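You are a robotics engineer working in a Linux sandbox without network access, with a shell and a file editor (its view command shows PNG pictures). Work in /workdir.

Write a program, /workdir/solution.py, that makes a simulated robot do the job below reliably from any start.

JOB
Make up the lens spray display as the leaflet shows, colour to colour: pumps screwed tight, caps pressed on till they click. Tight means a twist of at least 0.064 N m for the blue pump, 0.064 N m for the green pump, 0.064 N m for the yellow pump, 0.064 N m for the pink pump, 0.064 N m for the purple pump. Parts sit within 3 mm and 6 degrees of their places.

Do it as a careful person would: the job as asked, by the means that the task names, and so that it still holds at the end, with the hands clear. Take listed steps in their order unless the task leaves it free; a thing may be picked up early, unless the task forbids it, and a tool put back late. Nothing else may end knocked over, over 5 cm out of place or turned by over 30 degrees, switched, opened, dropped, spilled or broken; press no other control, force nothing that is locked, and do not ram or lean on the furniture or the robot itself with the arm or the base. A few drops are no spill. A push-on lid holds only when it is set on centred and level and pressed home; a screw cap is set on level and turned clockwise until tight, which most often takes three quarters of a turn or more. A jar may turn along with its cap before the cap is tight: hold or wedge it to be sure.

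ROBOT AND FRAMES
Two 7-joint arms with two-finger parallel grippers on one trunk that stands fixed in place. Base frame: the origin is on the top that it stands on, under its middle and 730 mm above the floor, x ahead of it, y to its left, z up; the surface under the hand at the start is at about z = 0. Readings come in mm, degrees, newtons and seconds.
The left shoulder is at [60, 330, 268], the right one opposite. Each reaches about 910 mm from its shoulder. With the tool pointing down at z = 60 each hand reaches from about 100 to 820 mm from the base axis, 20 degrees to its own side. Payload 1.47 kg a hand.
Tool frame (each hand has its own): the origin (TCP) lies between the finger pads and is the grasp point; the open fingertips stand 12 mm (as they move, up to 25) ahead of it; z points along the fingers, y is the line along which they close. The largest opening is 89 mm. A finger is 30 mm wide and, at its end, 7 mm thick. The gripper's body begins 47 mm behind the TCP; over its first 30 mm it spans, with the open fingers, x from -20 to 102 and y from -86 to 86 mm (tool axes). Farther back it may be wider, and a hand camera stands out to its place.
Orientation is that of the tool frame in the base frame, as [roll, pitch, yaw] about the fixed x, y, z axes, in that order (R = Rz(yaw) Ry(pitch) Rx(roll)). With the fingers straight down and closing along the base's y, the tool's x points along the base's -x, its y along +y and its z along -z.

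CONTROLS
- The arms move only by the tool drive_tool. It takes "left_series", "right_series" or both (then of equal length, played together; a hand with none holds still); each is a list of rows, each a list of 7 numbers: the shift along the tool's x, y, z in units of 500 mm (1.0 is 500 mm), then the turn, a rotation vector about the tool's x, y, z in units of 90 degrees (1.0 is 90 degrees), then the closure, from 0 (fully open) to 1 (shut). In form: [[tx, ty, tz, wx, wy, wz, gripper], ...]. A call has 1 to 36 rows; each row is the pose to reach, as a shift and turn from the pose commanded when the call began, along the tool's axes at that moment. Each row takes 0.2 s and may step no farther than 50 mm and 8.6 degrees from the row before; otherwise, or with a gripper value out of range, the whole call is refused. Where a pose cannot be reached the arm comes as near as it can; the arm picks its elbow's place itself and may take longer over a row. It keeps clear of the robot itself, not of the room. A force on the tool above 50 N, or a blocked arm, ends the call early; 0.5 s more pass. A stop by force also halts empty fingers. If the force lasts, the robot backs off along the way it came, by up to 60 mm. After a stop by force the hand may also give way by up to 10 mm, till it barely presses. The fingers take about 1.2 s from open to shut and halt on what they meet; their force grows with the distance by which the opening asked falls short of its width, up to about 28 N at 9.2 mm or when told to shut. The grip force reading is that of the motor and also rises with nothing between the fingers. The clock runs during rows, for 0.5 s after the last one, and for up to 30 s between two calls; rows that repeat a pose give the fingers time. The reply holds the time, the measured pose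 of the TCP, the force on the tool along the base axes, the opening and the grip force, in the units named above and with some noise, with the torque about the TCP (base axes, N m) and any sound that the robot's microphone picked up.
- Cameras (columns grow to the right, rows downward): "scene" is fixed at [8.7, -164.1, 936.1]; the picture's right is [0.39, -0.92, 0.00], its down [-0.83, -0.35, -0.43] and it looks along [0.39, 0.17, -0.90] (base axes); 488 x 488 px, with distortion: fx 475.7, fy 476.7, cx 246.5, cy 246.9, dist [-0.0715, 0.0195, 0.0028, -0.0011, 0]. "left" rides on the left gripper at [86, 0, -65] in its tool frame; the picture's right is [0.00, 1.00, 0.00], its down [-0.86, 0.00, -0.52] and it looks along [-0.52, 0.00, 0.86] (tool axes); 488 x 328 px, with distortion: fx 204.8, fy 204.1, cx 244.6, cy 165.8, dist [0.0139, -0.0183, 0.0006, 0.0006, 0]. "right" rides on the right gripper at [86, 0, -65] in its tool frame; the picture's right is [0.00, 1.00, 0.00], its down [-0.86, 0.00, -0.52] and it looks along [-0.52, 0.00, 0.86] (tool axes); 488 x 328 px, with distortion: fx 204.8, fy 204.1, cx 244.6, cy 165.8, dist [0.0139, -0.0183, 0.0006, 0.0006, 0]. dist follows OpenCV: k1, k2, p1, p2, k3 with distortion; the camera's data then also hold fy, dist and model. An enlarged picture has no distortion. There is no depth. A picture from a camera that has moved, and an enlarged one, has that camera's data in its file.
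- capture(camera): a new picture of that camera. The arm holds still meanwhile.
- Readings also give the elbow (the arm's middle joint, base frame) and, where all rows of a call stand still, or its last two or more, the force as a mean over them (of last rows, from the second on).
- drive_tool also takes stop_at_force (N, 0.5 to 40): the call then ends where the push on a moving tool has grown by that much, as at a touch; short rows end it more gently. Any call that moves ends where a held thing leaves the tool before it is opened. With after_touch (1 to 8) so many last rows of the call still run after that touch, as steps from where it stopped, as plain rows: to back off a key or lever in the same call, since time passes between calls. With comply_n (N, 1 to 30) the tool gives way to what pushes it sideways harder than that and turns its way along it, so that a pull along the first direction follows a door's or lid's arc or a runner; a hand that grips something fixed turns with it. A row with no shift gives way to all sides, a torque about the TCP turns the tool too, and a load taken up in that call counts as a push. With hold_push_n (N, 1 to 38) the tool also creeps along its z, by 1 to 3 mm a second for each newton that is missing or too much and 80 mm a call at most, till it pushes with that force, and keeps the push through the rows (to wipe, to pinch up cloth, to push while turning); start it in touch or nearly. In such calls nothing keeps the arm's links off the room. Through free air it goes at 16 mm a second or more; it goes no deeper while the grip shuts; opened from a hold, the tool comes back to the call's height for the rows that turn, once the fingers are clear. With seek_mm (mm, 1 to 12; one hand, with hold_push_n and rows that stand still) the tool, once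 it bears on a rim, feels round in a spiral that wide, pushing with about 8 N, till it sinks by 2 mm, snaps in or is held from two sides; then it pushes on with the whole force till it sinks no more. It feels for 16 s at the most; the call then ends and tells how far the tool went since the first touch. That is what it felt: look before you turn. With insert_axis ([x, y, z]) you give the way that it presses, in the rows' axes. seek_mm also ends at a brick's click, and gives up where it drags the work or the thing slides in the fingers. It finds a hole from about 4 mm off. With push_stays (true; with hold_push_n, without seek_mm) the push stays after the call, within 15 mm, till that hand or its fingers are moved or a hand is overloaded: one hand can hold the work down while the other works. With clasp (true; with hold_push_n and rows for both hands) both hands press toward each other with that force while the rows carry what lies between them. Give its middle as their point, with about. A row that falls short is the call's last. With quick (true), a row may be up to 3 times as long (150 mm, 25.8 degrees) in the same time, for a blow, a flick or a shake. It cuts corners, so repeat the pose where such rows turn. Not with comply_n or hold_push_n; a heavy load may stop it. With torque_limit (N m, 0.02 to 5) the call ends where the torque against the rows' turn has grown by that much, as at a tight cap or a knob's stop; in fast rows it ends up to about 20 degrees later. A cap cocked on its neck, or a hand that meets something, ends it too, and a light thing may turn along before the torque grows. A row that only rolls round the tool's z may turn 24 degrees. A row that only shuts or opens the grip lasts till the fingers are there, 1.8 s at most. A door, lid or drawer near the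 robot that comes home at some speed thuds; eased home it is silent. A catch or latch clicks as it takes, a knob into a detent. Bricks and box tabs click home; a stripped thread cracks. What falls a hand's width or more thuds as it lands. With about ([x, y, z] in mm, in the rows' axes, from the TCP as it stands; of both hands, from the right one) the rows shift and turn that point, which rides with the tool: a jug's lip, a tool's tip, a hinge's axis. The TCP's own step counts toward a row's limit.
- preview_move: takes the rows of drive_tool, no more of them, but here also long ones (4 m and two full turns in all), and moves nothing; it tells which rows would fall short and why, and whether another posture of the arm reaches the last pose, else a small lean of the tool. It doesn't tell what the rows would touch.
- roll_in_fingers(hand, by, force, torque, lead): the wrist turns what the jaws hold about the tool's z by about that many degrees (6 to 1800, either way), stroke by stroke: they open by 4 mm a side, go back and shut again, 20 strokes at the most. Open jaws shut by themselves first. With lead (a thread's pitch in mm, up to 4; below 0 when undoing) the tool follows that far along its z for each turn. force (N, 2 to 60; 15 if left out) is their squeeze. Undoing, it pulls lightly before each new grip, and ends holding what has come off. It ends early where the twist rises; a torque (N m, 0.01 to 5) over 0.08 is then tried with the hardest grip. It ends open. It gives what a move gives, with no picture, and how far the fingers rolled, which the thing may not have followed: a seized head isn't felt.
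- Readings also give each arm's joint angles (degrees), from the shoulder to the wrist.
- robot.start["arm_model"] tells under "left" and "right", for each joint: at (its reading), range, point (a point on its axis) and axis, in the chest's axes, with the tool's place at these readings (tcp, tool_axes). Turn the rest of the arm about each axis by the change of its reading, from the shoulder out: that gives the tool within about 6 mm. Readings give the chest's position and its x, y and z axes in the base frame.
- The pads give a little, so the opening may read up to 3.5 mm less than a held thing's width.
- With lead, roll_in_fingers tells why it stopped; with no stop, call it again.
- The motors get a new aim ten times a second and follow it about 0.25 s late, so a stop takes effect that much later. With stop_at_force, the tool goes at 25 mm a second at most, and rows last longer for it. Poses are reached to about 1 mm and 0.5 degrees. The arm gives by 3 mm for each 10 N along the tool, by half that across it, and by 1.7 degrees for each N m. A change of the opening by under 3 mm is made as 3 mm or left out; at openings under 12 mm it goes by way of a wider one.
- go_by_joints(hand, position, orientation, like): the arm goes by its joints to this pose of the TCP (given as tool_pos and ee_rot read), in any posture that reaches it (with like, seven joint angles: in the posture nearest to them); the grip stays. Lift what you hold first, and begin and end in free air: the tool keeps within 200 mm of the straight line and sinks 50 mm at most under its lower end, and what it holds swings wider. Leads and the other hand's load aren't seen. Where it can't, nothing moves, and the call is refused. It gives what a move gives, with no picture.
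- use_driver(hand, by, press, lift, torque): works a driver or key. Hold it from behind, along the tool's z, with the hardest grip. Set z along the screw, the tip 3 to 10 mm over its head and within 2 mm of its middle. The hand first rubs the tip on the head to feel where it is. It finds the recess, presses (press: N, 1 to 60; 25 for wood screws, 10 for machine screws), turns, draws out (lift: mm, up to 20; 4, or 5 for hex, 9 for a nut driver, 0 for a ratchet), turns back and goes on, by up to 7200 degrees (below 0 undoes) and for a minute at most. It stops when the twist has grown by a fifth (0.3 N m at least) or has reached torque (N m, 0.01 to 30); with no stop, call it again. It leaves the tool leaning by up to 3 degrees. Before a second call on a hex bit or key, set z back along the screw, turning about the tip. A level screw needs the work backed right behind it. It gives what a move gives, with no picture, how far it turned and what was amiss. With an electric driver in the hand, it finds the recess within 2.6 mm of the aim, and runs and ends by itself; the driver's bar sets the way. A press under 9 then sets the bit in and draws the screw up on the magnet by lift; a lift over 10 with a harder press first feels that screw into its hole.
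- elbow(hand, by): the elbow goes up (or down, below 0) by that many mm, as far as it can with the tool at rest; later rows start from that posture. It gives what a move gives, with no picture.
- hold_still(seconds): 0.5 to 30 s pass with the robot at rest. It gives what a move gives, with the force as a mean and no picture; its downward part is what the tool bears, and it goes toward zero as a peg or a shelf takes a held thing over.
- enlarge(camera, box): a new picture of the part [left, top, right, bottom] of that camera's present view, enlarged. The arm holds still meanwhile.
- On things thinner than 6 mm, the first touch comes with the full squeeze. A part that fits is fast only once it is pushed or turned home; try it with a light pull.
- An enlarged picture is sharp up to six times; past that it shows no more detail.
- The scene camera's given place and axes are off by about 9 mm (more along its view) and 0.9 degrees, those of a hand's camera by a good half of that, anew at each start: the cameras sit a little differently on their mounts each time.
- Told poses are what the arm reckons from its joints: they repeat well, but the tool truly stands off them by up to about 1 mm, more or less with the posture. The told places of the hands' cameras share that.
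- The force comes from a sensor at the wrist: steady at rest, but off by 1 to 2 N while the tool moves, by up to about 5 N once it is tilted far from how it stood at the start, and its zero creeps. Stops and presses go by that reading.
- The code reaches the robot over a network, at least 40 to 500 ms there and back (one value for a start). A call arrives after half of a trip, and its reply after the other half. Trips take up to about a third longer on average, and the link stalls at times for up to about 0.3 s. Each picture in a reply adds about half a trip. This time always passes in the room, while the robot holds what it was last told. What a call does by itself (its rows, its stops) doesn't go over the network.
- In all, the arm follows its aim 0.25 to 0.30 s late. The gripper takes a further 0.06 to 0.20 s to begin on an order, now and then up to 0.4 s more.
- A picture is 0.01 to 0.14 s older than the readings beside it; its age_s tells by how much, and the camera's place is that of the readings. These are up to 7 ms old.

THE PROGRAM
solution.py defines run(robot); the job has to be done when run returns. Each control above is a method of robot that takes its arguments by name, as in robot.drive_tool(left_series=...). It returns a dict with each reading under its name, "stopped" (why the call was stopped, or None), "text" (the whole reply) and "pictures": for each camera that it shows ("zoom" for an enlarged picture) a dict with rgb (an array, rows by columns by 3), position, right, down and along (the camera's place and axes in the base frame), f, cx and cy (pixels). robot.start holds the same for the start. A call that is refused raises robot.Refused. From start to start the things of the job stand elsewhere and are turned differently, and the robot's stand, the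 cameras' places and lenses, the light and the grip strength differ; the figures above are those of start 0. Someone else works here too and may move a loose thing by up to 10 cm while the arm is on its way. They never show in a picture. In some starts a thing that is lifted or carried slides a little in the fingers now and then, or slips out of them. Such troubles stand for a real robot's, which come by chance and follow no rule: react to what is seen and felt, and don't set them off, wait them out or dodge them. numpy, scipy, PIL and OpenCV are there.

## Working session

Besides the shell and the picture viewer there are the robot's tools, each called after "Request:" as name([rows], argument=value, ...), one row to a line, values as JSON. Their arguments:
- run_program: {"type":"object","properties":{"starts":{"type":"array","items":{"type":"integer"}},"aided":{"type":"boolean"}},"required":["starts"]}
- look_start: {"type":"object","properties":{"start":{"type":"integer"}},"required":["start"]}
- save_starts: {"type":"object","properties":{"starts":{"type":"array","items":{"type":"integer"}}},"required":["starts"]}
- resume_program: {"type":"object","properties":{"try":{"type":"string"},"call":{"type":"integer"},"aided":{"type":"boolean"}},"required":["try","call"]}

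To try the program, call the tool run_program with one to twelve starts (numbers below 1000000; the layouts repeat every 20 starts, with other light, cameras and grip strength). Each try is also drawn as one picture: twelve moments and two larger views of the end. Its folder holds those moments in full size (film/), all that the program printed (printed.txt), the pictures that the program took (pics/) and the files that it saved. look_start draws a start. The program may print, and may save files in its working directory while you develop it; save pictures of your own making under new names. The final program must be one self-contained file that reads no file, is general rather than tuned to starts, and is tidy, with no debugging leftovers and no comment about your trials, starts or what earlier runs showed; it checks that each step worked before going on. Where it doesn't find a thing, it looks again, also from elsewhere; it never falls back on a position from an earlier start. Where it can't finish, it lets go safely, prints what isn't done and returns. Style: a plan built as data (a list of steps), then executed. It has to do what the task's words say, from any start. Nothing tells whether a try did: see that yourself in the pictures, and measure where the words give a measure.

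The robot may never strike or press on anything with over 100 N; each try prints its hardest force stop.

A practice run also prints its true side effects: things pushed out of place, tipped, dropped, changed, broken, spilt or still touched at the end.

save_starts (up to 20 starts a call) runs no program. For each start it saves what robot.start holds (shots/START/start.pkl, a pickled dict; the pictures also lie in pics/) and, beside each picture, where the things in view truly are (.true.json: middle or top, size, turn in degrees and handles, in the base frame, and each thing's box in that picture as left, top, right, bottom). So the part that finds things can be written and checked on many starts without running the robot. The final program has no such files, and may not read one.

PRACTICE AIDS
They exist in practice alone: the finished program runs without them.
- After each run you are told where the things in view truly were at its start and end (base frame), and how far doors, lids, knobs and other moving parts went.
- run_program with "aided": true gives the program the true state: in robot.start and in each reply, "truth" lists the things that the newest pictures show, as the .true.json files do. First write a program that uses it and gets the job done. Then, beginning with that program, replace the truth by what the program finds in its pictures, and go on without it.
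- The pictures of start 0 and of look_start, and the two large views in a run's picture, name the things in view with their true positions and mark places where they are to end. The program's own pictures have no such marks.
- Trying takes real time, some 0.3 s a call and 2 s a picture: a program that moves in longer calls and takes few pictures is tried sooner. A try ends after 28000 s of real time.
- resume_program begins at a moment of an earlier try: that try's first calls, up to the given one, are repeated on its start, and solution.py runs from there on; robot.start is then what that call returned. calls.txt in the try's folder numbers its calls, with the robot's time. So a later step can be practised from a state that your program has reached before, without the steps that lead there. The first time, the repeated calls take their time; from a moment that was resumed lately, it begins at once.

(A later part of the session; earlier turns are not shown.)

```bash
cd /workdir; cat src/i_steps.py src/j_plan.py src/f_bench.py
```

```text
# ---------------------------------------------------------------- the steps

TIGHT_TWIST = 0.11      # N m
SCREW_OPENING = 32.0
SCREW_HOLDS = 36.0, 30.5    # the TCP's first and least height over the shoulder
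CARD_ASIDES = (0, 0), (0, 0), (0, 0.8), (0, -0.8), (1, 0), (-1.5, 0), (0, 1.5), (0, -1.5)
CARD_OPENING = 36.0
CARD_PLAY = 7.0


def survey(bench, *_):
    """Looks the table over with both hands, sets the cameras right and finds everything."""
    for hand in bench.hands:
        if hand.height < 310:
            hand.rise(320 - hand.height)
    bench.park(bench.hands[1])
    views = [view for more in bench.tour() for view in more]
    bench.move(bench.block, calibrate(views))
    for thing in (bench.holder, bench.card):
        score, pose = bench.find(thing, views)
        if score < LIKELY:
            raise Trouble(f"the {thing} is not found")
        thing.pose, thing.lost = pose, False
    bench.stand.pose = flat(*bench.card.pose[:2, 3], heading(bench.card.pose[:, 0]))
    leaflets = find_leaflets(views)
    if not leaflets:
        raise Trouble("the leaflet is not found")
    bench.fixtures = MAST + PEDESTALS + [solid for pose in leaflets for solid in Thing("leaflet").solids(pose)]
    bench.fixtures = bench.fixtures + find_clutter(views, bench.solids(), leaflets)
    bench.surveyed = True
    for part in bench.parts.values():
        bench.refind(part, views)


def clear_round_block(bench, *_):
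    """Lays aside the parts that the fingers can get at now, but could not once the display stands."""
    seated = [solid for part in bench.parts.values() for solid in part.solids(bench.block.pose @ seat_of(part))]
    for part in bench.parts.values():
        if part.kind != "bottle" and not part.lost and norm(part.pose[:3, 3] - bench.block.pose[:3, 3]) < 220:
            others = bench.solids(bench.holder, *bench.parts.values())
            if not len(pick_costs(others + seated, part, AMPLE_GAP)[0]):
                lay_aside(bench, part, AMPLE_GAP)


def place(bench, part, insist):
    """Fetches a part and lowers it into its seat; gives the hand, which still holds it, its pose and what was heard."""
    hand = fetch(bench, part, spins(part, bench.block.pose @ seat_of(part)), insist)
    return hand, *insert(bench, hand)


def seat_bottle(bench, bottle, insist):
    hand, pose, _ = place(bench, bottle, insist)
    let_go(bench, hand, pose)
    confirm(bench, hand, bottle)


def fit_pump(bench, pump, insist):
    if bench.parts["bottle", pump.colour] not in bench.done:
        raise Trouble("its bottle is not in its pocket")
    if not pump.base:
        hand, pose, _ = place(bench, pump, insist)
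        let_go(bench, hand, pose)
        bench.put_on_block(pump)
    screw(bench, pump)


def screwing_stroke(bench, pump):
    """A hand, its posture over the pump and the turn that it has room for from there."""
    low = bench.block.pose @ POCKETS[pump.colour] @ shift(z=SHOULDER + SCREW_HOLDS[1] - 1)
    options = []
    for hand in bench.nearer_first(low):
        space, arm = bench.space(hand, SCREW_OPENING, pump), hand.arm
        clockwise = np.sign(arm.axes[6] @ arm.tool_upright[:3, 2])
        for posture in [p for yaw in (0, 180) for p in space.postures(down_to(low @ aim(yaw)), hand.joints)[:1]]:
            postures = np.tile(posture, (65, 1))
            postures[:, 6] = clockwise * np.arange(-160, 161, 5)
            free = (space.hand_gap(shift(z=-HOVER) @ arm.tool(postures)) > 3) & (space.link_gap(postures) > 0)
            runs = np.flatnonzero(np.diff(np.r_[0, free, 0])).reshape(-1, 2)
            options += [(5.0 * (end - first - 1), hand, postures[first]) for first, end in runs]
        if max([angle for angle, *_ in options], default=0) >= 120:
            break
    angle, hand, posture = max(options, key=lambda option: option[0], default=(0, None, None))
    if angle < 30:
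        raise Trouble(f"there is no room to turn the {pump}")
    return hand, posture, angle


def stands_down(bench, hand, pump):
    """Whether the collar of a pump between the open fingers is seen to be down on its bottle."""
    views = bench.look(hand, apply(pump.pose, pump.corners))
    score, height = offset_from(bench, views, sight_block(bench, hand, views), pump)
    return score > UNLIKELY and height < 2.5


def screw(bench, pump):
    """Turns a pump that stands on its bottle clockwise till it is down and twice holds the twist asked."""
    hand, posture, stroke = screwing_stroke(bench, pump)
    hand.grip(SCREW_OPENING)
    bench.travel(hand, [posture])
    yaw, before, home = heading(hand.pose[:, 0]) + 180, bench.block.pose, POCKETS[pump.colour] @ shift(z=SHOULDER)
    foot = (sight_block(bench, hand, bench.look(hand, apply(pump.pose, pump.corners))) @ home)[:3, 3]
    if differ(before, bench.block.pose, 10, 5):
        raise Trouble("the block is not where it was")
    pump.pose = bench.block.pose @ home
    hold, turned, stops = SCREW_HOLDS[0], 0.0, 0
    while turned < 1500 and stops < 4:
        start = shift(*foot + (0, 0, hold)) @ aim(yaw)
        expect_free(hand.line(shift(z=max(0, hand.height - start[2, 3])) @ start, start, stop_at_force=5))
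        hand.grip(0)
        if not fills(pump, hand):
            hand.grip(SCREW_OPENING)
            bench.take_off_block(pump)
            raise Trouble(f"the {pump} is not on its bottle")
        wrist = hand.joints[6]
        angle, pace = (min(stroke, 60), 6) if stops else (stroke, 12)
        stopped = hand.roll(angle, pace, hold_push_n=4, torque_limit=TIGHT_TWIST)["stopped"]
        angle, hold = abs(hand.joints[6] - wrist), max(SCREW_HOLDS[1], hand.height - foot[2])
        hand.grip(SCREW_OPENING)
        if stopped and "torque" not in stopped:
            raise Trouble(stopped)
        turned, stops = turned + angle, (stops * (angle < 45) + 1) * bool(stopped)
        if stops > 1 and (turned > 640 or stands_down(bench, hand, pump)):
            return expect_free(hand.rise(HOVER))
        hand.roll(-angle, 24)
    raise Trouble(f"the {pump} does not come down tight")


def press_cap(bench, cap, insist):
    if bench.parts["pump", cap.colour] not in bench.done:
        raise Trouble("its pump is not screwed on")
    hand, pose, heard = place(bench, cap, insist)
    for force in (10, 14):
        if "snap" not in heard:
            heard += hand.rise(-10, pace=1, stop_at_force=force)["text"]
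    let_go(bench, hand, pose)
    confirm(bench, hand, cap)
    if "snap" not in heard:
        cap.base = None
        raise Trouble(f"the {cap} did not click")


def put_holder_back(bench, *_):
    home = bench.holder_home
    if home is not None and differ(home, bench.holder.pose, 5, 3) and not slide_holder(bench, home):
        raise Trouble("no hand can get at the holder")


def square_card(hand, pose):
    """Presses the card's edge on the block's top at this pose. That levels it in the fingers and tells how
    high it hangs in them."""
    end = pose @ hand.grasp
    hand.line(shift(z=max(0, hand.height - end[2, 3])) @ end, shift(z=25) @ end, stop_at_force=4)
    stopped = hand.line(shift(z=-10) @ end, pace=2, stop_at_force=10)["stopped"]
    check_load(hand)
    if not stopped or hand.height > end[2, 3] + 25:
        raise Trouble("the card does not come down on the block")
    hand.grasp = shift(z=hand.height - end[2, 3]) @ hand.grasp


def sight_card(hand, view):
    """Notes where the card's corner is seen to be."""
    guesses = [hand.load_pose @ shift(x, y) for x, y in product(np.arange(-26, 26, 0.5), np.arange(-3, 3.1, 0.5))]
    score, pose = match([view], card_corner(), guesses, (1, 1, 0, 0, 0, 0), give=0.7)
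    if score > SURE:
        hand.grasp = inverse(pose) @ hand.pose


def enter_slot(bench, hand):
    """Leads the card into the slot, the corner that the camera sees first; gives its pose there."""
    def tipped(pose, height):
        return pose @ shift(100, 0, height) @ turn(y=2.5) @ shift(-100) @ hand.grasp

    if hand.grasp[0, 0] < 0:
        hand.grasp = turn(z=180) @ hand.grasp
    goal = hang_over_seat(bench, hand)
    for aside in CARD_ASIDES:
        square_card(hand, bench.block.pose @ shift(0, -9, SLOT_DEPTH) @ goal)
        hand.line(shift(z=10) @ hand.pose, tipped(bench.block.pose @ goal, SLOT_DEPTH + 7), pace=8)
        views = bench.look(hand, apply(hand.load_pose, np.c_[oblong(64, 64, 100), np.zeros(4)]))
        sight_card(hand, views[1])
        pose = sight_block(bench, hand, views) @ goal @ shift(*aside)
        floor = pose @ hand.grasp
        if not hand.line(tipped(pose, SLOT_DEPTH + 5), tipped(pose, SLOT_DEPTH - 4), pace=1, stop_at_force=2.5)["stopped"]:
            hand.line(tipped(pose, 8), shift(z=3) @ floor, shift(z=-5) @ floor, pace=2.5, stop_at_force=3.5)
        check_load(hand)
        if hand.height < floor[2, 3] + 3:
            return bench.block.pose @ goal
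        hand.rise(floor[2, 3] + SLOT_DEPTH + 25 - hand.height, pace=8)
    raise Trouble("the card does not go into the slot")


def leave_upright(hand):
    """The slot has play, so the fingers open only a little and leave the card balanced on its edge."""
    hand.grip(CARD_PLAY)
    for height, pace in ((1, 0.2), (35, 4), (HOVER - 36, 30)):
        expect_free(hand.rise(height, pace=pace))


def slot_card(bench, card, insist):
    hand = fetch(bench, card, spins(card, bench.block.pose @ SLOT), insist)
    bench.move(card, enter_slot(bench, hand))
    bench.put_on_block(card)
    hand.load = None
    leave_upright(hand)


def right_card(bench, *_):
    """Looks from above whether the card stands upright in the slot, and sets it so if it leans."""
    card = bench.card
    way = card.base and best_way(bench, card, card.pose[None], LEAST_GAP)
    if not way:
        raise Trouble("the card is not in the slot")
    hand = way.hand
    bench.travel(hand, reaching(bench, hand, card, card.pose @ way.grasp))
    for _ in range(3):
        hand.grip(CARD_OPENING)
        views = bench.look(hand, apply(card.pose, card.corners))
        upright = sight_block(bench, hand, views) @ inverse(bench.block.pose) @ card.pose
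        guesses = [upright @ turn(x=angle) for angle in np.arange(-5, 5.1, 0.25)]
        score, pose = match(views, CARD_TOP, guesses, (0, 0, 0, 2, 0, 0.3), give=1.2)
        if score > UNLIKELY and lean(pose) < 1.3:
            return
        expect_free(hand.line(*down_to(upright @ way.grasp), stop_at_force=4))
        hand.grip(0)
        leave_upright(hand)
    raise Trouble("the card does not stand upright")


def inspect(bench, *_):
    """Looks at the display from in front, to see that all is still where it was put."""
    block = bench.block.pose
    for hand, aside in product(bench.nearer_first(block), (0, 80, -80)):
        eye = lookout(*apply(block, (aside, -190, 350)), heading(block[:, 1]), 10)
        postures = bench.space(hand, FULL_OPENING).postures([eye], hand.joints)
        if len(postures) and not hand.load:
            hand.grip(FULL_OPENING)
            bench.travel(hand, postures)
            views = bench.look(hand, apply(block @ SLOT, bench.card.corners * (1.2, 30, 1)))
            seen = sight_block(bench, hand, views)
            for part in bench.riders(bench.block):
                if part.kind in ("cap", "card"):
                    check_seated(bench, views, seen, part)
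            return
    raise Trouble("no hand gets in front of the display")


def withdraw(bench, *_):
    for hand in bench.hands:
        if hand.load:
            unload(bench, hand)
        bench.park(hand)


# ---------------------------------------------------------------- the plan

MOST_TRIES = 8
MOST_SEARCHES = 3


@dataclass
class Step:
    """Steps of one stage may be done in any order."""
    stage: int
    action: object
    part: Thing = None
    tries: int = 0
    trouble: str = "it was not tried"

    def __str__(self):
        return self.action.__name__.replace("_", " ") + (f" ({self.part})" if self.part else "")

    @property
    def subject(self):
        return self.part or self.action


def make_plan(bench):
    return [Step(1, survey),
            Step(2, clear_round_block),
            *[Step(3, seat_bottle, bench.parts["bottle", colour]) for colour in COLOURS],
            *[Step(4, fit_pump, bench.parts["pump", colour]) for colour in COLOURS],
            *[Step(5, press_cap, bench.parts["cap", colour]) for colour in COLOURS],
            Step(6, put_holder_back),
            Step(7, slot_card, bench.card),
            Step(8, right_card),
            Step(9, inspect),
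            Step(10, withdraw)]


def recover(bench):
    """After a trouble: gets the hands up and, but for the card, empty."""
    for hand in bench.hands:
        part = hand.load
        if part and not fills(part, hand):
            hand.load, part.pose, part.lost = None, None, True
        if not hand.load and hand.closure > 0.99:
            hand.grip(hand.width + 10)
        if hand.height < (235 if part is bench.card else 165):
            hand.rise(HOVER)
    for hand in bench.hands:
        if hand.load and hand.load is not bench.card:
            unload(bench, hand)


def execute(bench, plan):
    """Does the steps stage by stage; one that meets trouble goes to the end of its stage."""
    troubled = False
    while pending := [step for step in plan if step.subject not in bench.done and step.tries < MOST_TRIES]:
        step = min(pending, key=lambda step: (step.stage, step.tries))
        if step.stage > 1 and not bench.surveyed:
            break
        step.tries += 1
        try:
            if troubled:
                recover(bench)
            wanted = [thing for thing in bench.things if thing.lost
                      and thing.searches < (MOST_SEARCHES if thing in (step.part, bench.block) else 1)]
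            if bench.surveyed and wanted:
                bench.search(wanted)
            step.action(bench, step.part, step.tries > 1)
            bench.done.add(step.subject)
            troubled = False
        except Trouble as trouble:
            step.trouble, troubled = str(trouble), True


def run(robot):
    bench = Bench(robot)
    plan = make_plan(bench)
    execute(bench, plan)
    undone = [step for step in plan if step.subject not in bench.done]
    for step in undone:
        print(f"Not done: {step}, since {step.trouble}.")
    if not undone:
        print("The display is made up.")


# ---------------------------------------------------------------- the bench

HOVER = 100.0
SURE, LIKELY, UNLIKELY = 0.45, 0.33, 0.15

# The arms keep over these till the table has been looked at, and over the last on every way through the air.
UNSEEN = [box(shift(), (x, -600, 0), (900, 900, z)) for x, z in ((100, 170), (520, 215), (590, 275))]
LOOSE_THINGS = box(shift(), (100, -450, 0), (700, 450, 85))


def lookout(x, y, z, yaw, tilt):
    """The tool's pose that puts its camera at a place."""
    return shift(x, y, z) @ aim(yaw, tilt) @ shift(*-CAMERA_PLACE)


PARKING = {"left": lookout(330, 400, 400, -90, 10), "right": lookout(330, -400, 400, 90, 10)}
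LOOKOUTS = {"left": [(480, 130, 420, -15, 22), (330, 60, 370, -70, 22), (190, 130, 370, 25, 22)],
            "right": [(190, -130, 370, -25, 22), (330, -90, 370, 70, 22), (480, -170, 420, 15, 22)]}


class Bench:
    """The two hands, and what is known of the things on the table."""

    def __init__(self, robot):
        self.link = Link(robot)
        self.hands = [Hand(self.link, name) for name in HANDS]
        self.block, self.holder, self.card = Thing("block"), Thing("holder"), Thing("card")
        self.stand = Thing("stand", base=self.card, lost=False)
        self.parts = {(kind, colour): Thing(kind, colour) for kind in ("bottle", "pump", "cap") for colour in COLOURS}
        self.things = [self.block, self.holder, self.card, self.stand, *self.parts.values()]
        self.fixtures = MAST + PEDESTALS + UNSEEN
        self.surveyed = False
        self.holder_home = None     # where the holder stood before it was slid aside
        self.done = set()           # the parts that are fitted for good, and the other steps that are over
        self.tours = 0
        self.rng = np.random.default_rng(0)
        for hand in self.hands:
            space = Space(hand.arm, self.fixtures, NO_ARM, FULL_OPENING)
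            hand.parking = space.postures([PARKING[hand.name]], hand.joints)[0]

    def solids(self, *without):
        """All that is in the way, but for the things named and those in the hands."""
        without += tuple(hand.load for hand in self.hands)
        return self.fixtures + [solid for thing in self.things if thing not in without for solid in thing.solids()]

    def move(self, thing, pose):
        """Notes a thing's new pose, and moves along what is fixed to it."""
        for rider in self.riders(thing):
            rider.pose = pose @ inverse(thing.pose) @ rider.pose
        thing.pose, thing.lost, thing.searches = pose, False, 0

    def riders(self, thing):
        return [rider for rider in self.things if rider.base is thing]

    def put_on_block(self, part):
        part.base = self.block
        self.block.filled = tuple(rider.colour for rider in self.riders(self.block) if rider.kind == "bottle")

    def take_off_block(self, part):
        part.base, part.lost = None, True
        self.block.filled = tuple(rider.colour for rider in self.riders(self.block) if rider.kind == "bottle")
        self.done.discard(part)

    def other(self, hand):
        return self.hands[hand is self.hands[0]]

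    # ---- ways through the air

    def space(self, hand, width, *without):
        """The room of a hand while the other is parked."""
        other = self.other(hand)
        return Space(hand.arm, self.solids(*without), other.spheres(other.parking), width)

    def go(self, hand, postures):
        """Takes the arm, with its load, to the first of the postures that it can get to."""
        other, load, upright = self.other(hand), None, None
        if hand.load:
            load = hand.load.spheres()
            load[:, :3] = apply(inverse(hand.grasp), load[:, :3])
            if hand.load.kind in ("bottle", "card") and lean(hand.load_pose) < 15:
                upright = hand.grasp[2, :3]
        space = Space(hand.arm, self.solids() + [LOOSE_THINGS], other.spheres(other.joints), hand.width, load)
        for posture in postures[:3]:
            route = space.route(hand.joints, posture, self.rng, upright)
            if route is not None:
                for joints in route[1:]:
                    expect_free(hand.swing(joints))
                return
        raise Trouble(f"the {hand.name} arm finds no way there")

    def is_parked(self, hand):
        return abs(hand.joints - hand.parking).max() < 10

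    def park(self, hand):
        if not self.is_parked(hand):
            self.go(hand, [hand.parking])

    def travel(self, hand, postures):
        self.park(self.other(hand))
        self.go(hand, postures)

    def nearer_first(self, *poses):
        """The hands, the one on the side of the poses first; the one at work is a little ahead."""
        y = np.mean([pose[1, 3] for pose in poses])
        return sorted(self.hands, key=lambda hand: 60 * self.is_parked(hand) - hand.arm.side * y)

    # ---- looking

    def look(self, hand, *close_ups):
        """A picture from the hand, and an enlarged one round each set of points."""
        wide = self.view(hand, self.link.call("capture", camera=hand.name)["pictures"][hand.name])
        return [wide] + [self.enlarge(hand, wide.box_round(points)) for points in close_ups]

    def look_with_both(self, hand, points):
        return self.look(hand, points) + self.look(self.other(hand), points)

    def enlarge(self, hand, part):
        return self.view(hand, self.link.call("enlarge", camera=hand.name, box=part)["pictures"]["zoom"])

    def view(self, hand, picture):
        other = self.other(hand)
        return View(picture, hand, other.spheres(other.joints))

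    def tour(self):
        """Takes each hand round its lookouts, placed a little otherwise each time, and gives the views from each."""
        spread = np.array([30, 30, 15, 15, 4]) * (self.tours > 0)
        self.tours += 1
        for hand in self.hands:
            if hand.load:
                continue
            if hand.width < FULL_OPENING - 3:
                hand.grip(FULL_OPENING)
            space = self.space(hand, FULL_OPENING)
            for place in (*LOOKOUTS[hand.name], None):
                if place is None:
                    self.park(hand)
                else:
                    postures = space.postures([lookout(*place + spread * self.rng.uniform(-1, 1, 5))], hand.joints)
                    if not len(postures):
                        continue
                    (self.travel if self.surveyed else self.go)(hand, postures)
                yield self.look(hand) + [self.enlarge(hand, part) for part in ([0, 0, 298, 200], [190, 0, 488, 200])]

    def find(self, thing, views):
        """The best match for a thing anywhere in the views; it counts for less if they show little of it."""
        if thing.kind == "block":
            score, pose = find_block(views, thing, self.hiders(thing, *self.riders(thing)))
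        elif thing.kind == "holder":
            score, pose = find_holder(views)
        elif thing.kind == "card":
            score, pose = find_card(views)
        else:
            others = [part for part in self.parts.values() if part.colour == thing.colour and not part.lost]
            score, pose = find_part(views, thing, self.hiders(thing), [part for part in others if part is not thing])
        if score:
            score *= min(1, 3 * max(view.sees(apply(pose, thing.edges.point)).mean() for view in views))
        return score, pose

    def hiders(self, *without):
        """All that can stand in a line of sight, but for the things named."""
        held = [hand for hand in self.hands if hand.load and hand.load not in without]
        return self.solids(*without) + [solid for hand in held for solid in hand.load.solids(hand.load_pose)]

    def refind(self, thing, views, least=LIKELY, trust=LIKELY):
        """Fits a thing anew where it was. If it fits less than least there, looks for it all over the views.
        A new pose is taken only if it fits better than trust."""
        score, pose = match_in_place(views, thing, self.hiders(thing)) if thing.pose is not None else (0.0, None)
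        if score < least:
            (score, pose), least = self.find(thing, views), max(least, trust)
        if score > trust:
            self.move(thing, pose)
        thing.lost = score < least
        return score

    def watch(self, views, *besides):
        """Follows the loose things that are near and in plain view, since someone may have moved them."""
        wide = views[0]
        for thing in self.things:
            if thing.base or thing.lost or thing in (*besides, self.stand, *(hand.load for hand in self.hands)):
                continue
            corners = apply(thing.pose, thing.corners)
            near = norm(corners - wide.pose[:3, 3]).min() < 330
            if near and wide.sees(corners, self.hiders(thing, *self.riders(thing))).mean() > 0.8:
                self.refind(thing, views, UNLIKELY, SURE)

    def search(self, wanted):
        """Goes round the lookouts till the wanted things are found, and those that turn out to have moved too."""
        given_up = [thing for thing in self.things if thing.lost and thing not in wanted]
        for thing in wanted:
            thing.searches += 1
        views = []
        for more in self.tour():
            views = views[-6:] + more
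            self.watch(more)
            lost = [thing for thing in self.things if thing.lost and thing not in given_up]
            for thing in lost:
                least = SURE if thing.searches < 2 else LIKELY
                if len(views) > 3:
                    self.refind(thing, views, least, least)
            if not any(thing.lost for thing in lost):
                break


def expect_free(reply):
    if reply["stopped"]:
        raise Trouble(reply["stopped"])
```

```bash
cd /workdir; cat dev/tr.sh dev/pics.py dev/trace.py | head -150; dev/tr.sh 033_start77 445 470 230
```

```text
# usage: tr.sh run from to [width]
sed 's/the commanded pose.*//; s/the force on the tool changed by as much as was asked/force/; s/stopped in row/st/; s/{.stop_at_force.: \([0-9.]*\)}/f\1/; s/ (left hand)//; s/ (right hand)//' /workdir/runs/$1/trace.txt | awk -v a=$2 -v b=$3 '$1>=a && $1<=b' | cut -c1-${4:-170}
"""usage: pics.py run call... : montage of the pictures taken at (or first after) these calls"""
exec(open('/workdir/dev/rep.py').read())
d=sys.argv[1];L=runlog(d)
allf=sorted([f for f in glob.glob(f'/workdir/runs/{d}/pics/*.png') if not os.path.basename(f).startswith('000')],key=lambda f:int(os.path.basename(f).split('_')[0]))
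ims=[]
for c in map(int,sys.argv[2:]):
    i=[j for j in shots(L) if j>=c][0]
    n=sum(len(x[2].get('pictures',{})) for x in L[1:i] if not isinstance(x[2],str))
    im=np.array(Image.open(allf[n]).convert('RGB').resize((488,328)));im=(255*(im/255)**.8).astype(np.uint8)
    cv2.putText(im,str(i),(4,18),0,.6,(255,0,0),2);ims.append(Image.fromarray(im))
mont(ims,'/tmp/m.png',3)


# ================= development trace
import pickle,time,traceback
np.set_printoptions(precision=1,suppress=True,linewidth=250)
LOG=[];NOTES=[];PR=[];TR=[];TRUTH={};NOW=[0]
def T(*a): TR.append(f'{len(LOG)+1:4d} {NOW[0]:6.1f} '+' '.join(f'{x:.2f}' if isinstance(x,(float,np.floating)) else str(x) for x in a))
def P(*a): T(*a);print(TR[-1][:110]) if len(PR)<6 else 0;PR.append(0)
def six(D): return np.r_[D[:3,3],rotvec(D)]
_call=Link.call
def _c(self,control,**k):
    if NOW[0]>LIMIT or len(LOG)>1500 or time.process_time()-C0>CPU: raise SystemError('limit')
    try: r=_call(self,control,**k)
    except Trouble as e: LOG.append((control,k,str(e)));T('REFUSED',str(e)[:200]);raise
    LOG.append((control,k,{a:({c:{x:y for x,y in p.items() if x!='rgb'} for c,p in b.items()} if a=='pictures' else b) for a,b in r.items()}))
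    NOW[0]=r.get('t',NOW[0])
    for t in r.get('truth',[]): TRUTH[t['name']]=t
    if 'left_tool_pos' in r:
        h=k.get('hand') or ('left' if 'left_series' in k else 'right')
        extra=[l for l in r['text'].split('\n') if not l.startswith(('left_','right_','chest','t:')) and 'joints allow' not in l]
        if extra or 'hold_push_n' in k or 'stop_at_force' in k: T('   ',h[0],control[:5],{a:b for a,b in k.items() if 'series' not in a and a not in('position','orientation','like','insert_axis','hand')},np.array(r[h+'_tool_pos']),'w',r[h+'_gripper_width'],'F',np.array(r[h+'_contact_force']),'M',r[h+'_moment'],[e[:150] for e in extra])
    return r
Link.call=_c
def _wrap(owner,name,pre=None,post=None):
    f=owner[name] if isinstance(owner,dict) else getattr(owner,name)
    def w(*a,**k):
        s=pre(*a) if pre else None
        r=f(*a,**k)
        if post: post(r,s,*a)
        return r
    w.__name__=name
    if isinstance(owner,dict): owner[name]=w
    else: setattr(owner,name,w)
G_=globals()
def err(t,pose=None):
    pose=t.pose if pose is None else pose
    n={'block':'counter block','card':'header card','holder':'pump holder'}.get(t.kind,str(t))
    if n not in TRUTH or pose is None: return ''
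    return 'err '+str(apply(pose,[0,0,dict(bottle=38.5,pump=-7.25,cap=12,block=14,card=80,holder=28)[t.kind]])-TRUTH[n]['centre'])+f' tilt {lean(pose):.0f}/{TRUTH[n]["tilt"]}'
lam=lambda Q:round(float(np.degrees(np.arccos(np.clip(-Q[2,2],-1,1)))))
_wrap(G_,'take',lambda b,w,t,*o:T('TAKE',t,w.hand.name,'lean',lam(t.pose@w.grasp),lam(w.goal@w.grasp),'at',t.pose[:3,3]),lambda r,s,b,w,t,*o:T('  gripped',w.hand.width,six(inverse(w.grasp)@w.hand.grasp)))
def _rf(r,s,b,t,v,*a):
    d=six(inverse(s)@t.pose) if s is not None and t.pose is not None else np.zeros(6)
    if not a or r<.4 or abs(d[:3]).max()>2.5: (P if s is not None and (t.lost or abs(d[:3]).max()>10) else T)('  refind' if not a else '  watch',t,r,len(v),d,'LOST'*int(t.lost),err(t))
_wrap(Bench,'refind',lambda b,t,*a:t.pose,_rf)
def _ih(r,s,v,p,tool,g,sol):
    NOTES.append(dict(i=len(LOG),n=4,kind=p.kind,colour=p.colour,tool=tool,grasp=g,solids=sol))
    (T if r is g else P)('  in hand',p,'same' if r is g else six(inverse(r)@g),err(p,tool@inverse(r)))
_wrap(G_,'match_in_hand',None,_ih)
_wrap(G_,'sight_block',None,lambda r,s,b,h,v:T('  sight',six(inverse(b.block.pose)@r)))
_wrap(G_,'offset_from',None,lambda r,s,b,v,bp,p:T('  offset',p,r[0],r[1],TRUTH.get(str(p),{}).get('centre'),TRUTH.get(str(p),{}).get('tilt')))
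_wrap(G_,'unload',lambda b,h:P('unload',h.load))
_wrap(G_,'lay_aside',None,lambda r,s,b,p,*a:r and P('laid aside',p))
_wrap(G_,'slide_holder',lambda b,g:P('slide',(g-b.holder.pose)[:2,3]))
_wrap(G_,'screwing_stroke',None,lambda r,s,b,p:T('SCREW',p,r[0].name,r[2]))
_wrap(Bench,'search',lambda b,w:P('search',[str(t) for t in w]))
_wrap(G_,'recover',lambda b:T('recover'))
_plan=make_plan
def make_plan(b):
    plan=_plan(b)
    def mk(f,s):
        def a(*x):
            T('STEP',s,s.tries)
            try: f(*x)
            except Trouble as e: (T if 'hard to get' in str(e) else P)('!!',s,':',e);raise
            finally: _save()
        a.__name__=f.__name__;return a
    for s in plan: s.action=mk(s.action,s)
    return [s for s in plan if s.stage<=LAST]
LIMIT=1300;LAST=99;CPU=450;C0=time.process_time()
def _save(): open('trace.txt','w').write('\n'.join(TR)+'\n')
_run=run
def run(robot):
    t0=time.process_time()
    try: _run(robot)
    except SystemError: print('LIMIT')
    except Exception: print(traceback.format_exc()[-900:])
    finally:
        seeks=sum('seek_mm' in k for _,k,_ in LOG);print('calls',len(LOG),'t',NOW[0],'cpu',round(time.process_time()-t0),'seeks',seeks)
        _save();pickle.dump(NOTES,open('notes.pkl','wb'));pickle.dump([('start',{},{a:b for a,b in robot.start.items() if a!='pictures'})]+LOG,open('log.pkl','wb'))
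_wrap(G_,'square_card',lambda h,p:h.grasp,lambda r,s,h,p:T('  squared',six(h.grasp@inverse(s)),TRUTH.get('header card')))
_wrap(G_,'sight_card',lambda h,v:h.grasp,lambda r,s,h,v:T('  corner',six(s@inverse(h.grasp)),err(h.load,h.load_pose)))
_wrap(G_,'leave_upright',None,lambda r,s,h:T('  left',h.width))
_wrap(G_,'match',None,lambda r,s,v,e,*a:e is CARD_TOP and P('  top',r[0],lean(r[1]),TRUTH.get('header card',{}).get('tilt')))bash: dev/tr.sh: Permission denied
```

```bash
cd /workdir; cat src/g_grasps.py; cat dev/off.py dev/rep.py
```

```text
# ---------------------------------------------------------------- choosing grasps

@dataclass
class Grip:
    """How a kind of thing is held: its width, the heights on its axis at which the pads may meet it, how far
    the fingers may reach past that point, the turn after which it is the same again, and the tool's most lean.
    The card is held off its middle, so that the camera sees its end."""
    width: float
    heights: tuple
    depths: tuple
    period: int
    most_lean: float = 62.0
    off_middle: float = 0.0


GRIPS = {"bottle": Grip(28, (58, 48), (17, 11, 7), 90), "pump": Grip(23, (8, 13), (9.2, 6, 4), 15),
         "cap": Grip(20, (16, 20), (10, 7.5, 5), 15), "card": Grip(3, (150,), (30,), 180, 12, 45),
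         "holder": Grip(44, (46,), (14,), 180, 32)}
AMPLE_GAP, LEAST_GAP = 4.0, 1.5


def grasps(thing, pose):
    """Ways to hold a thing at a pose: the tool's poses in the thing's frame, and what each has against it."""
    grip, up = GRIPS[thing.kind], pose[2, :3]
    if abs(up[2]) < 0.7:
        rolls = (0,) if thing.kind == "bottle" else (0, -7.5, 7.5, -15, 15)
        facing = 90 * round(heading(up) / 90) if thing.kind == "bottle" else heading(up)
        turns = [(facing + half + roll, abs(roll)) for half in (0, 180) for roll in rolls]
    else:
        turns = [(angle, 0) for angle in range(0, 360, grip.period)]
    poses, costs = [], []
    for (angle, roll), tilt in product(turns, range(-180, 180, 10)):
        attitude = turn(z=angle) @ shift(-grip.off_middle) @ aim(0, tilt)
        down = -up @ attitude[:3, :3]
        if down[2] < np.cos(np.radians(grip.most_lean)):
            continue
        for (k, height), (j, depth) in product(enumerate(grip.heights), enumerate(grip.depths)):
            snug = np.sign(down[0]) * max(0, 15 - depth / max(2 * abs(down[0]), 1e-3))
            for aside in [snug] + [aside for aside in (-9, 9) if abs(aside - snug) > 4]:
                behind = (depth - 15 * abs(down[0]) + aside * down[0]) / down[2]
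                if behind > 3 or aside == snug:
                    poses.append(shift(z=height) @ attitude @ shift(-aside, 0, behind - fingertip(grip.width)))
                    costs.append(roll + 4 * k + 6 * j + 15 * (aside != snug))
    return np.array(poses), np.array(costs, float)


def spins(thing, pose):
    """The poses at which a thing looks the same as at this one."""
    return np.array([pose @ turn(z=angle) for angle in range(0, 360, GRIPS[thing.kind].period)])


def leaning(tools):
    """What the tool's lean has against each of its poses."""
    angles = np.degrees(np.arccos(np.clip(-tools[..., 2, 2], -1, 1)))
    return np.where(angles < 95, angles ** 2 / 500, np.inf)


def crowding(solids, thing, tools, least_gap):
    """What the lack of room has against each pose of the tool at a thing."""
    gaps = Space(None, solids, NO_ARM, GRIPS[thing.kind].width + 6, WRIST).hand_gap(tools)
    return np.where(gaps > least_gap, 3 * np.maximum(0, 7 - gaps) + 0.3 * np.maximum(0, 20 - gaps), np.inf)


def hiding(bench, thing, tools, points):
    """What each pose of the tool has against it if its camera would not see the point from above there."""
    cameras = shift(z=HOVER) @ tools @ bench.hands[0].mount
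    _, down, depth = np.einsum("nab,na->bn", cameras[:, :3, :3], points - cameras[:, :3, 3])
    return 30 * (abs(down) > 0.72 * depth) + 10 * ~unhidden(cameras[:, :3, 3] - (0, 0, 40), points, bench.solids(thing))


def down_to(tool):
    """The way from the air to a pose: straight down, but along the fingers where the mast hangs over the table."""
    slanted = norm(tool[:2, 3]) < 135 and tool[2, 2] < -0.6
    back = tool[:3, 2] / tool[2, 2] if slanted else np.array([0, 0, 1])
    return [shift(*back * HOVER) @ tool, tool]


def reaching(bench, hand, thing, tool, *onward):
    """The postures from which a hand can go down to a pose at a thing, and straight on from there."""
    space, path = bench.space(hand, GRIPS[thing.kind].width + 6, thing), [*down_to(tool), *onward]
    poses = [between(a, b, part) for a, b in zip(path, path[1:]) for part in np.linspace(0, 1, 9)]
    return space.postures(path, hand.joints) if space.hand_gap(poses).min() > 1 else []


def best_of_each_attitude(tools, costs):
    """The numbers of the usable poses, best first, with no more than three that are turned alike."""
    order, counts = [], Counter()
    for k in np.argsort(costs)[:np.isfinite(costs).sum()]:
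        counts[attitude := tuple(tools[k, :3, :3].round(2).flat)] += 1
        if counts[attitude] <= 3:
            order.append(k)
    return order


@dataclass
class Way:
    hand: Hand
    grasp: np.ndarray
    goal: np.ndarray


def best_way(bench, thing, goals, least_gap, start=None):
    """The best hand, grasp and goal to take a thing from its place, or from start, to one of the goals."""
    holding = [hand for hand in bench.hands if hand.load is thing and start is None]
    start = thing.pose if start is None else start
    holds, costs = (holding[0].grasp[None], np.zeros(1)) if holding else grasps(thing, start)
    costs = costs + leaning(goals @ holds[:, None]).min(1)
    holds, costs = holds[np.isfinite(costs)], costs[np.isfinite(costs)]
    if len(holds) and not holding:
        picks = start @ holds
        costs += leaning(picks) + crowding(bench.solids(thing), thing, picks, least_gap)
        costs += hiding(bench, thing, picks, start[:3, 3] + (0, 0, 5))
        for failed in thing.failed:
            costs += 25 * (norm(rotvec(inverse(failed) @ picks)) < 18)
    order = best_of_each_attitude(holds, costs)[:120]
    if not order:
        return None
    places = (goals @ holds[order, None]).reshape(-1, 4, 4)
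    mouths = np.tile(goals[:, :3, 3] + (0, 0, 3 if thing.kind == "pump" else 21), (len(order), 1))
    totals = np.repeat(costs[order], len(goals)) + crowding(bench.solids(thing), thing, places, least_gap)
    totals += leaning(places) - np.repeat(leaning(places).reshape(len(order), -1).min(1), len(goals))
    totals += hiding(bench, thing, places, mouths)
    known = {}

    def reaches(hand, tool):
        key = hand.name, *np.round(tool[:3, 3] / 60), *np.round(tool[:3, :3].ravel() * 5)
        if key not in known and len(known) < 160:
            known[key] = len(reaching(bench, hand, thing, tool)) > 0
        return known.get(key, False)

    hands = holding or bench.nearer_first(start, goals[0])
    totals = totals + 5 * np.arange(len(hands))[:, None]
    for rank, k in zip(*np.unravel_index(np.argsort(totals, axis=None)[:np.isfinite(totals).sum()], totals.shape)):
        hand, grasp = hands[rank], holds[order[k // len(goals)]]
        ends = [places[k]] if holding else [start @ grasp, places[k]]
        if all(reaches(hand, end) for end in ends) and all(len(reaching(bench, hand, thing, end)) for end in ends):
            return Way(hand, grasp, goals[k % len(goals)])
    return None


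def best_opening(bench, hand, thing, tool):
    """The opening that leaves the fingers most room, both to the thing and to what stands round it."""
    width = GRIPS[thing.kind].width
    room = {width + 2 * play: min(play, bench.space(hand, width + 2 * play, thing).hand_gap([tool])[0])
            for play in (3, 4.5, 6, 8, 12)}
    return max(14.0, max(room, key=lambda opening: room[opening] + opening / 20))


def pick_costs(solids, part, least_gap):
    """The tool's poses at which a part could be taken, best first, and what each has against it."""
    holds, costs = grasps(part, part.pose)
    picks = part.pose @ holds
    costs += leaning(picks) + np.minimum(leaning(holds), 30) + crowding(solids, part, picks, least_gap)
    order = np.argsort(costs)[:np.isfinite(costs).sum()]
    return picks[order], costs[order]


def open_spots(bench, part):
    """Spots of the open table, and the room round each; those with most come first."""
    free = np.ones((len(TABLE_Y), len(TABLE_X)), np.uint8)
    for pose, half, _ in bench.solids(part):
        corners = apply(pose, list(product(*zip(-half, half))))[:, :2] - (TABLE_X[0], TABLE_Y[0])
        cv2.fillConvexPoly(free, cv2.convexHull((corners / GRID).round().astype(np.int32)), 0)
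    x, y = np.meshgrid(TABLE_X, TABLE_Y)
    room = cv2.distanceTransform(free, cv2.DIST_L2, 5) * GRID * ((x > 160) & (x < 500) & (abs(y) < 310))
    merit = np.minimum(room, 80) - np.hypot(x - 280, y) / 25
    for _ in range(5):
        k = merit.argmax()
        merit[np.hypot(x - x.flat[k], y - y.flat[k]) < 70] = -np.inf
        yield x.flat[k], y.flat[k], room.flat[k]


def resting_places(bench, part):
    """Poses at which a part could rest on the open table."""
    for x, y, room in open_spots(bench, part):
        for stance in STANCES.get(part.kind, ())[:2]:
            lying = stance.rest[2, 2] < 0.5
            if stance.rest[2, 3] < BLOCK_HEIGHT and room > (46 if lying else 32):
                for yaw in (180, 225, 135, 270, 90)[:5 if lying else 1]:
                    yield flat(x, y, yaw) @ shift(12 * (part.kind == "pump")) @ stance.rest


def slides(bench):
    """The poses to which the holder can be slid without touching anything."""
    holder, space = bench.holder, Space(None, bench.solids(bench.holder), NO_ARM, 0)
    rim = mark(oblong(270, 44), 12, "wood").point
    moves = np.array([flat(x, y, yaw) for x, y, yaw in
                      product(range(-160, 161, 20), range(-80, 81, 8), (0, -6, 6, -14, 14))])
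    travel = norm(apply_all(moves, rim) - rim).max(1)
    first_gap = space.room_gap(apply(holder.pose, rim)[None], np.zeros(len(rim)))[0]
    for part in (1, 0.5, 0.15, 0.75, 0.3):
        poses = holder.pose @ np.array([between(shift(), move, part) for move in moves])
        gaps = space.room_gap(apply_all(poses, rim), np.zeros(len(rim)))
        clear = gaps > np.minimum(6, first_gap - 0.7 + 0.08 * part * travel)
        moves, travel = moves[clear], travel[clear]
    return holder.pose @ moves, travel
"""offline helpers: exec the sources, build views from logs"""
import sys,glob,time;sys.path[:0]=['/workdir/dev','/workdir']
for f in sorted(glob.glob('/workdir/src/[a-z]_*.py')): exec(compile(open(f).read(),f,'exec'))
from data import *
from mont import mont
from PIL import Image
np.set_printoptions(precision=2,suppress=True,linewidth=200)
class FH:
    def __init__(s,name): s.name=name;s.mount=None;s.cast=None
    def set(s,r):
        s.pose=shift(*r[s.name+'_tool_pos']);s.pose[:3,:3]=Rotation.from_euler('xyz',r[s.name+'_ee_rot'],degrees=True).as_matrix();s.width=r[s.name+'_gripper_width']
def views_of(L,H=None):
    H=H or {n:FH(n) for n in HANDS};out=[];last=None
    for i,(a,k,r) in enumerate(L):
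        if 'left_tool_pos' in r: last=r
        if a in('capture','enlarge') and k['camera']!='scene':
            h=H[k['camera']];h.set(last);v=View(list(r['pictures'].values())[0],h,NO_ARM);v.box=k.get('box');v.i=i;v.truth={t['name']:t for t in r.get('truth',[])};out.append(v)
    return H,out
def draw(v,items,scale=2,solids=(),reach=None,gain=1.3):
    im=np.clip(255*(v.rgb/255)**(1/gain),0,255).astype(np.uint8);im[v.blind,0]=np.minimum(im[v.blind,0].astype(int)+25,255)
    im=cv2.resize(im,None,fx=scale,fy=scale,interpolation=cv2.INTER_CUBIC)
    for e,p in items:
        _,i,loc,out=e.shown(v,p[None],solids)
        for u,o in zip(v.pixels(loc),out):
            a=(u+.5)*scale-.5;cv2.line(im,tuple((a*16).astype(int).tolist()),tuple(((a+o*2.5)*16).astype(int).tolist()),(255,0,0),1,cv2.LINE_AA,4)
    return Image.fromarray(im)
def tpose(t): return flat(t['centre'][0],t['centre'][1],t['yaw'])

def survey_views(n):
    L=load(n);H,V=views_of(L);T=alltruth(L);cal=pickle.load(open('/tmp/cal.pkl','rb'))[n]
    for k in H:H[k].mount=cal[0][k]
    for v in V:v.mask()
    return H,V,T,cal[1]
def crop(v,items,X,half,size=300,solids=(),gain=1.3):
    l=apply(inverse(v.pose),X);u=v.pixels(l);r=half*v.focal/l[2];k=size/2/r
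    M=np.array([[k,0,size/2-k*u[0]],[0,k,size/2-k*u[1]]])
    im=np.clip(255*(v.rgb/255)**(1/gain),0,255).astype(np.uint8);im[v.blind,0]=np.minimum(im[v.blind,0].astype(int)+25,255)
    im=cv2.warpAffine(im,M,(size,size),flags=cv2.INTER_CUBIC)
    for e,p in items:
        _,i,loc,out=e.shown(v,p[None],solids)
        for a,o in zip(v.pixels(loc)@M[:,:2].T+M[:,2],out):
            cv2.line(im,tuple((a*16).astype(int).tolist()),tuple(((a+o*2)*16).astype(int).tolist()),(255,0,0),1,cv2.LINE_AA,4)
    return Image.fromarray(im)
def bestview(V,X,k=0):
    c=[v for v in V if v.sees(np.array([X])).all()]
    return sorted(c,key=lambda v:-v.focal/norm(v.pose[:3,3]-X))[min(k,len(c)-1)]
"""views of a traced run (rgb from the PNGs), cameras calibrated as in the run"""
exec(open('/workdir/dev/off.py').read())
import os
def runlog(d):
    L=pickle.load(open(f'/workdir/runs/{d}/log.pkl','rb'))
    return L
def view_at(d,L,i,H):
    """i: call number (1-based)"""
    a,k,r=L[i];last=next(L[j][2] for j in range(i,-1,-1) if not isinstance(L[j][2],str) and 'left_tool_pos' in L[j][2])
    h=H[k['camera']];h.set(last);name,p=list(r['pictures'].items())[0]
    allf=sorted([f for f in glob.glob(f'/workdir/runs/{d}/pics/*.png') if not os.path.basename(f).startswith('000')],key=lambda f:int(os.path.basename(f).split('_')[0]))
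    n=sum(len(x[2].get('pictures',{})) for x in L[1:i] if not isinstance(x[2],str))
    fs=[allf[n]];assert fs[0].endswith(name+'.png'),(fs,name)
    p=dict(p,rgb=np.array(Image.open(fs[0]).convert('RGB')))
    v=View(p,h,NO_ARM);v.box=k.get('box');v.i=i;v.truth={t['name']:t for t in r.get('truth',[])};return v
def shots(L): return [i for i,(a,k,r) in enumerate(L) if a in('capture','enlarge') and not isinstance(r,str) and k['camera']!='scene']
def opened(d):
    L=runlog(d);H={n:FH(n) for n in HANDS};c=f'/tmp/cal_{d}.pkl'
    if os.path.exists(c):
        m,blk=pickle.load(open(c,'rb'))
        for n in H: H[n].mount,H[n].cast=m[n]
    else:
        V=[view_at(d,L,i,H) for i in shots(L)[:24]]
        blk=calibrate(V);pickle.dump(({n:(H[n].mount,H[n].cast) for n in H},blk),open(c,'wb'))
    return L,H,blk
```

```bash
cd /workdir; chmod +x dev/*.sh; sh dev/tr.sh 033_start77 440 470 230; python3 dev/pics.py 033_start77 448 449 456 457 462 463
```

```text
 443  846.1   refind pink cap 0.92 2 [0.7 1.2 0.  0.  0.  0. ]  
 444  851.6     r drive f5 [286.1 -39.1  38.7] w 44.00 F [-0.1 -0.3  0.8] M [0.03, 0.09, 0.0] []
 445  853.0   gripped 20.00 [ 0.2  0.   0.3  0.  -0.  -0. ]
 449  859.9   refind block 0.54 1 [ 0.3 -0.2  0.  -0.   0.   0.2]  
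 449  859.9   sight [ 0.1 -0.1  0.5 -0.1  0.   0. ]
 450  864.3     r drive f4 [ 355.7 -118.   155.7] w 20.00 F [-1.6 -0.7 -0.1] M [0.12, -0.16, -0.12] []
 452  864.3   refind block 0.68 2 [ 0.1  0.   0.  -0.   0.  -0.1]  
 452  864.3   sight [-0.  -0.   0.4 -0.   0.   0. ]
 453  868.4     r drive f3 [ 355.4 -117.9  130.5] w 20.00 F [-2.1 -0.8  1.4] M [0.15, -0.16, -0.13] ["st 14: force; 
 454  870.5     r drive f10 [ 355.6 -117.7  129.4] w 20.00 F [-3.5 -0.3  2.4] M [0.2, 0.0, -0.13] ['heard: snap', "st 7: force; 
 458  873.1   refind block 0.69 2 [ 0.2  0.2  0.   0.  -0.   0.1]  
 458  873.1   sight [0.  0.1 1.3 0.1 0.  0. ]
 458  873.1   offset pink cap 0.28 10.07 None None
 458  873.1 !! press cap (pink cap) : the pink cap does not sit in its place
 458  873.1 recover
 458  873.1 search ['pink cap']
 468  889.6 STEP press cap (purple cap) 1
 468  889.6 TAKE purple cap left lean 0 0 at [315.6 159.   -0. ]
```

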